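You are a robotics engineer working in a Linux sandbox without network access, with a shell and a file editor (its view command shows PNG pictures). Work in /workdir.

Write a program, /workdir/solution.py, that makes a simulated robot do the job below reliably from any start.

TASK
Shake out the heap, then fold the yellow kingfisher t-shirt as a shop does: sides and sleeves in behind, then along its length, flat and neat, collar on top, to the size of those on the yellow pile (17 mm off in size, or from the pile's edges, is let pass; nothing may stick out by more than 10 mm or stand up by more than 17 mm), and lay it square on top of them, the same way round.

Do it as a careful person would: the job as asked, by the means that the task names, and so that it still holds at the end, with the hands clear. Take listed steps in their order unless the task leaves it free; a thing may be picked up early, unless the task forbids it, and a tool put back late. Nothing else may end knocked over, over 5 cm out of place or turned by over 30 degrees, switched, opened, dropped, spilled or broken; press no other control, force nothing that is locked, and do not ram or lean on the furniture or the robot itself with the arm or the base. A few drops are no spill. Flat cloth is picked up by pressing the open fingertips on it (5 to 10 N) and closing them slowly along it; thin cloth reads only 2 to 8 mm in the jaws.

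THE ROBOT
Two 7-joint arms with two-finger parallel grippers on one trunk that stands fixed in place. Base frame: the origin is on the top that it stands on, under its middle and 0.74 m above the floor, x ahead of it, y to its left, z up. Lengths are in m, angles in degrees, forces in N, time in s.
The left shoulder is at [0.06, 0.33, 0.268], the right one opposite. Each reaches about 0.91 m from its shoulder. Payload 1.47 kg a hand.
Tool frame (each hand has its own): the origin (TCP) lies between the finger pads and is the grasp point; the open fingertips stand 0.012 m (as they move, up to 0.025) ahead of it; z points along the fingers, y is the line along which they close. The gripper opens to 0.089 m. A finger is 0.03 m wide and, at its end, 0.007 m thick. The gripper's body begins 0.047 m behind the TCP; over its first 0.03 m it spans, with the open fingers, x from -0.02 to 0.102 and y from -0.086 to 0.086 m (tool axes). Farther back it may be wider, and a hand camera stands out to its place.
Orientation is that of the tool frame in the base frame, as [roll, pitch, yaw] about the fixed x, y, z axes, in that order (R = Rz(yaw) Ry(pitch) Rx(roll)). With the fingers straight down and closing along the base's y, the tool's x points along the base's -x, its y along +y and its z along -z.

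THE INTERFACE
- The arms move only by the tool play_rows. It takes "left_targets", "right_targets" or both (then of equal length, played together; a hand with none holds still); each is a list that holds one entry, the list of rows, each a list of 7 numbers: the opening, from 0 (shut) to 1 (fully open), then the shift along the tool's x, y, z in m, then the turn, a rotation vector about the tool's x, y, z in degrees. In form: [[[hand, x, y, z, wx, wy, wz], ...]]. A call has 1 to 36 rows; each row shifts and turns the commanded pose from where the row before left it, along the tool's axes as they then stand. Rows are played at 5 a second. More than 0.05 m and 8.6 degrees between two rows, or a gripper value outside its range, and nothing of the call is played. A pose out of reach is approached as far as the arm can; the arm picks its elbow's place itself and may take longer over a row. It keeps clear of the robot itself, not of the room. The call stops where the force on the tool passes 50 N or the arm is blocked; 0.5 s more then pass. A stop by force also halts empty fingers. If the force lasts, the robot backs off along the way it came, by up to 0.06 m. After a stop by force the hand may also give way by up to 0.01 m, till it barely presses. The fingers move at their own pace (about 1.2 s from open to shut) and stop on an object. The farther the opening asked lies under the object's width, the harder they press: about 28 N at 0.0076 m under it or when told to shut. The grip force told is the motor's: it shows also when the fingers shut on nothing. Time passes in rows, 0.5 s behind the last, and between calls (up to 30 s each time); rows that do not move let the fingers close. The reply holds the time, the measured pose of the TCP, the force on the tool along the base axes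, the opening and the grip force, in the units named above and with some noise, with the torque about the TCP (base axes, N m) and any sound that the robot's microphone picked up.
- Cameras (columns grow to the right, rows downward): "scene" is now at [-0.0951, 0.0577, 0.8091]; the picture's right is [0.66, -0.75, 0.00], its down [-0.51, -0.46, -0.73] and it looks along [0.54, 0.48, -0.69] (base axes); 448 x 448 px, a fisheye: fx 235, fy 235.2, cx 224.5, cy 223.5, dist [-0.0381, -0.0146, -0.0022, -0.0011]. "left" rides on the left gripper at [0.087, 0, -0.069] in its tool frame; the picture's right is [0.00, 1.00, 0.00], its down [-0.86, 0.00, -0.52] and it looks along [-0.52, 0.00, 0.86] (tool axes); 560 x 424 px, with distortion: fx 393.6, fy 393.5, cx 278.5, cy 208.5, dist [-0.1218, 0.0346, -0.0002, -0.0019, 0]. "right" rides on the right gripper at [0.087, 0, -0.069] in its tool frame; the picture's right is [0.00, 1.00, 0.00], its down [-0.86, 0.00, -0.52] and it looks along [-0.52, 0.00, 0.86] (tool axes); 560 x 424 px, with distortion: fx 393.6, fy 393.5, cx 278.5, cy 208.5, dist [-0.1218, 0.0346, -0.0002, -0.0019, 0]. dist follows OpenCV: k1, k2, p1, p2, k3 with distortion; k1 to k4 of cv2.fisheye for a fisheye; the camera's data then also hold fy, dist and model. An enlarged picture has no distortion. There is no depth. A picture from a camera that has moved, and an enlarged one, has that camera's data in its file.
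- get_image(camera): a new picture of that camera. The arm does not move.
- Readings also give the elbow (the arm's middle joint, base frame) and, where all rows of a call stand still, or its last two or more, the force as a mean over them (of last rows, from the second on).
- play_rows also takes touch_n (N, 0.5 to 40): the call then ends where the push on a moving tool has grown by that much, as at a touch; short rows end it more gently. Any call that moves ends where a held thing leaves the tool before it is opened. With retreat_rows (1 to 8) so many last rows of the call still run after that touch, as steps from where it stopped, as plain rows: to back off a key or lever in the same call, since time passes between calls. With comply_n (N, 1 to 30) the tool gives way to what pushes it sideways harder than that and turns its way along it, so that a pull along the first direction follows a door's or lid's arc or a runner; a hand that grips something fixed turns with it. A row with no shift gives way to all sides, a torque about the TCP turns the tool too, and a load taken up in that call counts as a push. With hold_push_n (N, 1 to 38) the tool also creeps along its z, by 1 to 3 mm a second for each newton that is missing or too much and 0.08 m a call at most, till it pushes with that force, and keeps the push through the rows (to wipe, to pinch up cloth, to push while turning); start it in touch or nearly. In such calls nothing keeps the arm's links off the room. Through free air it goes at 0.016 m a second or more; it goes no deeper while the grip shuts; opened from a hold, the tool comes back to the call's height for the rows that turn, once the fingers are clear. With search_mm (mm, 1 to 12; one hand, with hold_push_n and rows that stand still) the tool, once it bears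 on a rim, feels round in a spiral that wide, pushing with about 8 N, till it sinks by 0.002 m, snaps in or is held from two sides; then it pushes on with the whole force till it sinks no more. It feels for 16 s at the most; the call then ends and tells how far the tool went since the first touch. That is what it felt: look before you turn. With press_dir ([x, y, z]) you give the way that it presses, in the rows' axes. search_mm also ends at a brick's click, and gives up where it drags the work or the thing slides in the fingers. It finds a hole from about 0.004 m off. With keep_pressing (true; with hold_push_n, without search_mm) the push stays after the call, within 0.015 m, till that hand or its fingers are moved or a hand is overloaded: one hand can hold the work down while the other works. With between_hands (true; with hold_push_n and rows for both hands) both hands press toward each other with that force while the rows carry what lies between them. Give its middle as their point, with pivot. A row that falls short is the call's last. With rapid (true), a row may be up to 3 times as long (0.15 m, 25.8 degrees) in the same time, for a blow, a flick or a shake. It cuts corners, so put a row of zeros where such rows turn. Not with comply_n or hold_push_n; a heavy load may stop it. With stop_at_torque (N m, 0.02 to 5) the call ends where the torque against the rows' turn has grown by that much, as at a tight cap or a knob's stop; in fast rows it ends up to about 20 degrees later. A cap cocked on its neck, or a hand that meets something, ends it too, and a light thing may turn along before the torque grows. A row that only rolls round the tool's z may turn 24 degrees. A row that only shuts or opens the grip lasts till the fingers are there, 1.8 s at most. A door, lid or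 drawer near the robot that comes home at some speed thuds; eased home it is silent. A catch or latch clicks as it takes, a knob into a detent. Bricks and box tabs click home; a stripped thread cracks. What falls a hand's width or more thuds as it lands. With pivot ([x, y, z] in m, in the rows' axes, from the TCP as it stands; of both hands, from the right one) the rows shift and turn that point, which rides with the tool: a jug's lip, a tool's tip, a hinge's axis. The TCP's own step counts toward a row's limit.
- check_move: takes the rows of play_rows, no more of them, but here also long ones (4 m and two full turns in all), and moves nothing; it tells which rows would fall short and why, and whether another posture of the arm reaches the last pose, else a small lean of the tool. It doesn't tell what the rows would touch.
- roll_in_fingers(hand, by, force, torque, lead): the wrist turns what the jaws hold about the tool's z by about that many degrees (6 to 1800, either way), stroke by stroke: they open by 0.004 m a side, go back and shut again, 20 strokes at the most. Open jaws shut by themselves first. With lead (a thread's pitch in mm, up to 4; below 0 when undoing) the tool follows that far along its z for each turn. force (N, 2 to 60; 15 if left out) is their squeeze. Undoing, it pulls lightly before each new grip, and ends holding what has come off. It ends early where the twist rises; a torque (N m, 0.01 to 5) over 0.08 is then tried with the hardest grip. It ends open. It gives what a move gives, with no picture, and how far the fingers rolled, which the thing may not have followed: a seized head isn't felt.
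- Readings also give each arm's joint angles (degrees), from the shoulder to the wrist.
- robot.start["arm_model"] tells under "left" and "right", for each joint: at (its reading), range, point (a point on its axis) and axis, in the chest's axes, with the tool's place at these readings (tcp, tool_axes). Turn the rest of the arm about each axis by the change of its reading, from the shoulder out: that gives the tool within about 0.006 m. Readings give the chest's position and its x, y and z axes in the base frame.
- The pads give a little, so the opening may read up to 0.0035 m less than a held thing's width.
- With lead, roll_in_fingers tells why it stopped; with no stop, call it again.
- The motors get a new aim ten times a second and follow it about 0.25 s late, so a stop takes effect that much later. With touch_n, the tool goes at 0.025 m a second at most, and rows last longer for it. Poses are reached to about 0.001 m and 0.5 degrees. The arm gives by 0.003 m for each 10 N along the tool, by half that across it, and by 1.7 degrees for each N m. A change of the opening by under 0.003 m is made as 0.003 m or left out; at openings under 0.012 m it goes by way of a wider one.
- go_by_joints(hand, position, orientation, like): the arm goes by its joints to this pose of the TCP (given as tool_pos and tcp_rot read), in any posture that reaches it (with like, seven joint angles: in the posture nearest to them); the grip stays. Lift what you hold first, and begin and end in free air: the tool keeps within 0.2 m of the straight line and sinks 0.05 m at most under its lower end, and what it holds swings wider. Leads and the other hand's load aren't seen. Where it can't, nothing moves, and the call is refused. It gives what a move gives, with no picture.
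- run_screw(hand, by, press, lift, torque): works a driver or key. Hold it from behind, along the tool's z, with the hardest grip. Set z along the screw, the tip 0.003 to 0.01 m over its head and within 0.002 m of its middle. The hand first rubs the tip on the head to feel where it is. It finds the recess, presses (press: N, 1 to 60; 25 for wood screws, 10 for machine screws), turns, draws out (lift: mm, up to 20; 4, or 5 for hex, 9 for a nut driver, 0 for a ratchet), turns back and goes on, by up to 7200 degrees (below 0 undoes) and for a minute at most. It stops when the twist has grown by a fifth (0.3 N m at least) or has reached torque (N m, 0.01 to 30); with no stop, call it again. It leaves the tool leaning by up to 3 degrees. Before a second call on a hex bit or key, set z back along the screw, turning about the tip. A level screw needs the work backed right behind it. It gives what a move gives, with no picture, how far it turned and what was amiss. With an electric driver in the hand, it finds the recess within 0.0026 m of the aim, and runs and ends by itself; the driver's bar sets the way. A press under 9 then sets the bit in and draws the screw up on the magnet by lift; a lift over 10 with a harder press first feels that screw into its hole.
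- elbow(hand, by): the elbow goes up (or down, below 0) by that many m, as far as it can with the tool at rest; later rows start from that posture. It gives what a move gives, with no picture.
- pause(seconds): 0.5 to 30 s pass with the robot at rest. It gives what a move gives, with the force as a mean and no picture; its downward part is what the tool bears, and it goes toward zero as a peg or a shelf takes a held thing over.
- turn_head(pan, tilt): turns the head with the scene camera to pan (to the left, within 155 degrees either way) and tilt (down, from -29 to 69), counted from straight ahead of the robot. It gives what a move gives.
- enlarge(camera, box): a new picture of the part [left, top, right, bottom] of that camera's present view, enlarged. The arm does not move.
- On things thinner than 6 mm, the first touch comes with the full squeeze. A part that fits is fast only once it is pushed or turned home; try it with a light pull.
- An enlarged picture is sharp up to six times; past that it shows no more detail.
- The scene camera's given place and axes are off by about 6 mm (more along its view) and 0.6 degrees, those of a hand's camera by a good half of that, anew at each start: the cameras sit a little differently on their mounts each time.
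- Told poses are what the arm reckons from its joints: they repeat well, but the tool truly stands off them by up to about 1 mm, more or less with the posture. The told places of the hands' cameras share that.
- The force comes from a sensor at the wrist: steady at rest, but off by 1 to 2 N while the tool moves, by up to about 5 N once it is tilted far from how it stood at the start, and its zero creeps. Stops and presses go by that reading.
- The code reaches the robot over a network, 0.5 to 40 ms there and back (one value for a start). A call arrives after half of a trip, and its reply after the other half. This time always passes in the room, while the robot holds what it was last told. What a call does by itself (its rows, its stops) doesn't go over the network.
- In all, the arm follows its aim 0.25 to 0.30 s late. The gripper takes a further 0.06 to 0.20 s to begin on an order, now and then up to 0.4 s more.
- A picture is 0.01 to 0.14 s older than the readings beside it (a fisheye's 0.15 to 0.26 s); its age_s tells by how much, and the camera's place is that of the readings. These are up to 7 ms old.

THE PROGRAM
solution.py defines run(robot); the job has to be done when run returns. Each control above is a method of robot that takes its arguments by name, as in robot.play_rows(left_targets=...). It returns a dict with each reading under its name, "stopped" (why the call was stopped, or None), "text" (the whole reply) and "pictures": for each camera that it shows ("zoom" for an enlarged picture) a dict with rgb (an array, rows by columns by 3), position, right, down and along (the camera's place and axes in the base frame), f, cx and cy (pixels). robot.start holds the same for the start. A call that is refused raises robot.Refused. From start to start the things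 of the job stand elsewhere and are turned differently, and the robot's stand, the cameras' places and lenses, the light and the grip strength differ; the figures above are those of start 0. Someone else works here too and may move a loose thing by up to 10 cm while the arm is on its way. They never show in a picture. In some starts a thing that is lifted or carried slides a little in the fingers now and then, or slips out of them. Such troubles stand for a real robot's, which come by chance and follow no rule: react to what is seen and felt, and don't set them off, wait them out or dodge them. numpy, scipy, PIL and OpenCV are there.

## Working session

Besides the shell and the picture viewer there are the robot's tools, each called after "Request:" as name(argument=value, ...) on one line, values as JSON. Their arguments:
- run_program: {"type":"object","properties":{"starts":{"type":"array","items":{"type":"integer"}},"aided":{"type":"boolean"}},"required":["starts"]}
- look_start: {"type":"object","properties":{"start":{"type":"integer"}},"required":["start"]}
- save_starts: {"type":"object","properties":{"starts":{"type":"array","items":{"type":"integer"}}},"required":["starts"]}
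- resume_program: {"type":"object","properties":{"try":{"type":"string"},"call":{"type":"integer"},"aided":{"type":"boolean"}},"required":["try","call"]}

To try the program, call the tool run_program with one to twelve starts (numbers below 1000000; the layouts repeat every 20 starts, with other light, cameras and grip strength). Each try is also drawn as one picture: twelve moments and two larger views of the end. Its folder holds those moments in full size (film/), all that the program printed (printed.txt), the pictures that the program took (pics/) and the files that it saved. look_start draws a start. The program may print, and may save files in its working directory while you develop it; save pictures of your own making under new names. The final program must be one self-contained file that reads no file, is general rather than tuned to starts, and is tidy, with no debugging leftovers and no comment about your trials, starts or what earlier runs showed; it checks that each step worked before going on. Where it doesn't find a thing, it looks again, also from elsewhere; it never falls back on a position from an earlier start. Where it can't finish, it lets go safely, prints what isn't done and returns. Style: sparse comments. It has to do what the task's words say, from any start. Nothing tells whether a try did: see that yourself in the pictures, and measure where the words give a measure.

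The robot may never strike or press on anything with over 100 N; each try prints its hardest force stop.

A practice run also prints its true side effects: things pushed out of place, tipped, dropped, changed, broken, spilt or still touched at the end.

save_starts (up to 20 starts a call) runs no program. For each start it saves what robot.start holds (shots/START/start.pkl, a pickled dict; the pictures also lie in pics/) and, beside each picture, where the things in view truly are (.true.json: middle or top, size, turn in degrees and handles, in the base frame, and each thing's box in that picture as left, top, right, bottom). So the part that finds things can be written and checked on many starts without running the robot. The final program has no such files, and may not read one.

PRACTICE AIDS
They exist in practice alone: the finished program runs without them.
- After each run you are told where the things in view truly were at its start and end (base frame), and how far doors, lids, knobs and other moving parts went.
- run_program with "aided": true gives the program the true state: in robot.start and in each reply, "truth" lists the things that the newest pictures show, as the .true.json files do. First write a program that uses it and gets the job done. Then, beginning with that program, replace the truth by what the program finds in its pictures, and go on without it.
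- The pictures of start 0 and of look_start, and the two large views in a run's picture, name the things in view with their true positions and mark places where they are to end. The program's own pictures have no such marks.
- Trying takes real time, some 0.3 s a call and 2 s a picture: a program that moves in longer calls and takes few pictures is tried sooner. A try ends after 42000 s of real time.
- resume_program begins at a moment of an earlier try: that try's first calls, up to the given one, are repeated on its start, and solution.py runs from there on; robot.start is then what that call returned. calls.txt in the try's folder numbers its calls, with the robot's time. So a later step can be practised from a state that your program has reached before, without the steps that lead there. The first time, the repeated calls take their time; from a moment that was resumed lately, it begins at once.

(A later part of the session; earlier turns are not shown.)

View /workdir/tmp/m.jpg

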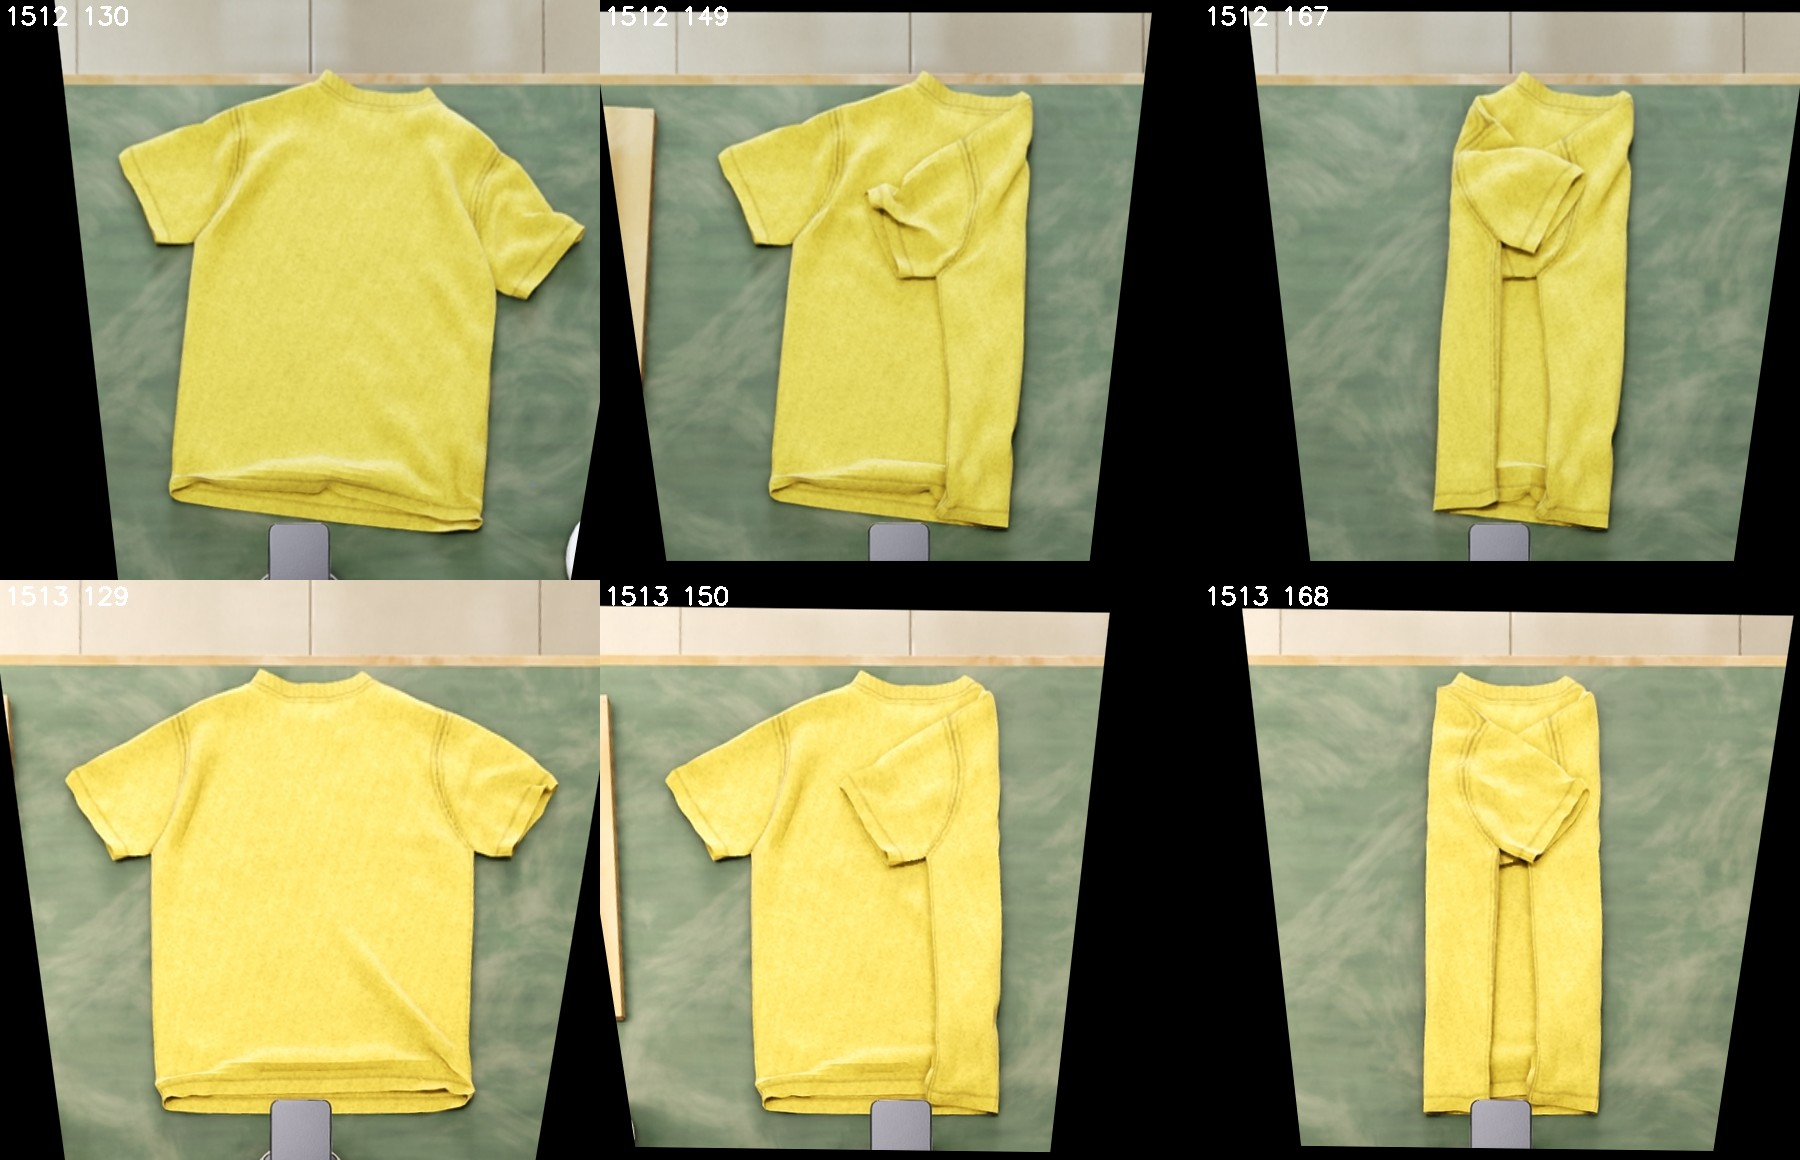

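```bash
cd /workdir && sed -n '871,940p' solution.py; for r in runs/07[45]_*; do printf "%s " ${r: -4}; awk '{c=$4=="play_rows"?"p":$4=="go_by_joints"?"j":$4=="enlarge"?"Z":$4=="get_image"?"i":"?"; printf "%s",c} END{print ""}' $r/calls.txt | sed -E 's/j+/ /g; s/p{9,}/P/g' | cut -c22-; done; cat runs/07[45]_*/printed.txt | wc -c; cmp solution.py runs/075_start1512/solution.py && echo unchanged
```

```text
    def pinch(self, spots, then, tilts=THIN, flips=(0, 180)):
        """Takes the cloth by its edge: the inner finger holds it down while the outer one comes along the table.

        spots: hand -> the inner finger's place, the heading into the cloth and the opening. The tilts, open and
        shut, keep the outer finger on the table while the inner one rides on the cloth. The postures are chosen
        to suit the poses in `then`; gives the half turns of the wrists that these need.
        """
        thick = tilts in (HEAPED, FOLDED, DEEPER)
        # Cloth wedges under the tips as they meet, a tilted finger digs in, and near its base an arm hardly gives.
        stiff = {h: np.linalg.norm(spots[h][0] - SHOULDER[h]) < 0.31 for h in spots}
        rise = {h: 0.003 if thick else 0.0012 * stiff[h] for h in spots}
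        give = {h: (-0.0004, 0.003) if thick else (-0.0008 if stiff[h] else -0.004, 0.012) for h in spots}
        middle = np.mean([spot[0] for spot in spots.values()], 0)

        def pose(h, shut=0.0, up=0.0, deeper=0.0):
            at, inward, jaw = spots[h]
            n, gap, tilt = unit(inward), (jaw + deeper) * (1 - shut), np.interp(shut, (0, 0.75), tilts)
            if shut < 0.6 and (at + n * (deeper - gap))[0] > self.brink:
                # The outer finger stays up until it is over the table, or it would hook on the edge.
                up, tilt = max(up, 0.0014), tilt - 1.5
            z = up - 0.0014 + (gap / 2 + 0.007) * math.radians(tilt) + np.interp(shut, (0.4, 0.8), (0, rise[h]))
            return tip_pose(at + n * (deeper - gap / 2), z, yaw[h], n * tilt, gap)

        def start(h):
            out = pose(h)[:2] - middle
            x, y = middle + out * max(1, 0.12 / np.linalg.norm(out))
            return P((x, y) if x > 0.22 else (0.22, np.clip(y, -0.12, 0.12)), 0.15, yaw[h], (0, 0), 0.4)

        yaw = {h: nearest(spots[h][1] + 90, then[h][0][3], 180) for h in spots}
        turns = self.stage({h: [start(h), pose(h, up=0.05), pose(h), pose(h, 1), *then[h]] for h in spots}, flips)
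        yaw = {h: yaw[h] + turns[h] for h in spots}
        self.go({h: [pose(h, up=0.06), pose(h, up=0.035)] for h in spots})
        if self.has_moved():
            raise Hitch("the shirt was moved")
        rest = {h: self.force(h)[2] for h in spots}
        todo = list(spots)
        for deeper in (0, 0.005, 0.011):
            self.go({h: [pose(h, 0, up, deeper) for up in (0.03, 0.016, 0.008, 0)] for h in todo})
            if not thick and any(self.force(h)[2] - rest[h] > 21 for h in todo):
                raise Upset("something hard lies under the fingers")
            ease = {h: np.clip((self.force(h)[2] - rest[h] - 7) / 2500, *give[h]) for h in todo}
            try:
                self.play({h: [pose(h, t, ease[h], deeper) for t in np.r_[np.arange(7) / 8, 1, 1]] for h in todo})
            except Stopped:
                left = {h: 1 - self.opening(h) / (spots[h][2] + deeper) for h in todo}
                self.play({h: [pose(h, t, ease[h] + 0.002, deeper) for t in (left[h], (left[h] + 1) / 2, 1, 1)] for h in todo})
            for _ in range(2):
                dragging = [h for h in todo if self.last[h + "_grasp_force"] < (10 if self.opening(h) > 0.0035 else 3)]
                if dragging:
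                    self.play({h: [self.aim[h] + 0.0012 * UP] * 3 for h in dragging})
            todo = [h for h in todo if self.opening(h) < 0.001]
            if not todo:
                self.trail = {h: [] for h in spots}
                return turns
            self.go({h: self.pose(h) + 0.03 * UP for h in todo})
        raise Hitch("the fingers did not catch the cloth")

    def holds(self, h):
        return self.grip[h] < 0.05 and self.opening(h) > 0.0004

    def carry(self, goals, turns, step=0.04, **opts):
        paths = self.route({h: np.array(g) + YAW * turns[h] for h, g in goals.items()}, step)
        try:
            self.play(paths, **opts)
        finally:
            reached = np.argmin(sum(np.linalg.norm(np.array(p)[:, :3] - self.pos(h), axis=1) for h, p in paths.items()))
            self.trail = {h: self.trail[h] + p[:reached + 1] for h, p in paths.items()}
        if not all(self.holds(h) for h in goals):
            raise Hitch("the cloth slipped out of the fingers")

1401 Z i pZPZppp iZ pZppppZppp iZ pZppppZppp iZ pp iZ pZpppppppp iZ pZpppppppp iZ pZpppppZppp iZ ppp i i P iZ pZpppiipZpZppp P pp pp pp i i
1402 Z i pZPZppp iZ pZppppZppp iZ pp iZ pZpppppppp iZ pZpppppppp iZ pZpppppZppp iZ ppp i i P iZ pZpppiipZpZppp P pp pp pp i i
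1403 Z i pZPZppp iZ pZppppZppp iZ pp iZ pZpppppppp iZ pZpppppppp iZ pZpppppZppp iZ ppp i i P iZ pZpppiipZpZppp P pp pp pp i i
1405 Z i pZPZppp iZ pZppppZppp iZ pZppppZppp iZ pp iZ pZpppppppp iZ pZpppppppp iZ pZpppppZppp iZ ppp i i P iZ pZpppiipZpZppp P pp pp pp i i
1406 Z i pZPZppp iZ pZppppZppp iZ pp iZ pZpppppppp iZ pZpppppppp iZ pZpppppZppp iZ ppp i i P iZ pZpppiipZpZppp P pp pp pp i i
1407 Z i pZPZppp iZ pZppppZppp iZ pZppppZppp iZ pp iZ pZP iZ pZpppppppp iZ pZpppZppp iZ ppp i i P iZ pZpppiipZpZppp P pp pp pp i i
1409 Z i pZPZppp iZ pZppppZppp iZ pZppppZppp iZ pp iZ pZpppppppp iZ pZpppppppp iZ pZpppppZppp iZ ppp i i P iZ pZpppiipZpZppp P pp pp pp i i
1411 Z i pZPZppp iZ pZppppZppp iZ pp iZ pZpppppppp iZ pZpppppppp iZ pZpppZppp iZ ppp i i P iZ p iZ pZpppiipZpZppp P pp pp pp i i
1415 Z i pZPZppp iZ pZppppZppp iZ pZppppZppp iZ pp iZ pZpppppppp iZ pZpppppppp iZ pZpppZppp iZ ppp i i P iZ pZpppiipZpZppp P pp pp pp i i
1416 Z i pZPZppp iZ pZppppZppp iZ pp iZ pZP iZ pZpppppppp iZ pZpppppZppp iZ ppp i i P iZ pZpppiipZpZppp P pp pp pp i i
1417 Z i pZPZppp iZ pZppppZppp iZ pZppppZppp iZ pp iZ pZpppppppp iZ pZP iZ pZpppppZppp iZ ppp i i P iZ pZppppiipZpZppp P pp pp pp i i
1418 Z i pZPZppp iZ pZppppZppp iZ pZppppZppp iZ pp iZ pZpppppppp iZ pZpppppppp iZ pZpppppZppp iZ ppp i i P iZ pZpppiipZpZppp P pp pp pp i i
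1500 Z i pZPZppp iZ pZppppZppp iZ pp iZ pZpppppppp iZ pZpppppppp iZ pZpppZppp iZ ppp i i P iZ pZpppiipZpZppp P pp pp pp i i
1504 Z i pZPZppp iZ pZppppZppp iZ pZppppZppp iZ pp iZ pZpppppppp iZ pZpppppppp iZ pZpppppZppp iZ ppp i i P iZ pZpppiipZpZppp P pp pp pp i i
1508 Z i pZPZppp iZ pZppppZppp iZ pp iZ pZpppppppp iZ pZpppppppp iZ pZpppZppp iZ ppp i i P iZ pZpppiipZpZppp P pp pp pp i i
1510 Z i pZPZppp iZ pZppppZppp iZ pZppppZppp iZ pp iZ pZpppppppp iZ pZpppppppp iZ pZpppZppp iZ ppp i i P iZ pZpppiipZpZppp P pp pp pp i i
1512 Z i pZPZppp iZ pZppppZppp iZ pZppppZppp iZ pp iZ pZpppppppp iZ pZpppppppp iZ pZpppZppp iZ ppp i i P iZ pZpppiipZpZppp P pp pp pp i i
1513 Z i pZPZppp iZ pZppppZppp iZ pZppppZppp iZ pp iZ pZP iZ pZpppppppp iZ pZpppZppp iZ ppp i i P iZ pZpppiipZpZppp P pp pp pp i i
1514 Z i pZPZppp iZ pZppppZppp iZ pp iZ pZpppppppp iZ pZpppppppp iZ pZpppZppp iZ ppp i i P iZ pZpppiipZpZppp P pp pp pp i i
1519 Z i pZPZppp iZ pZppppZppp iZ pp iZ pZpp iZiZ pZpppppppp iZ pZpppppppp iZ pZpppZppp iZ ppp i i P iZ pZpppiipZpZppp P pp pp pp i i
0
unchanged
```

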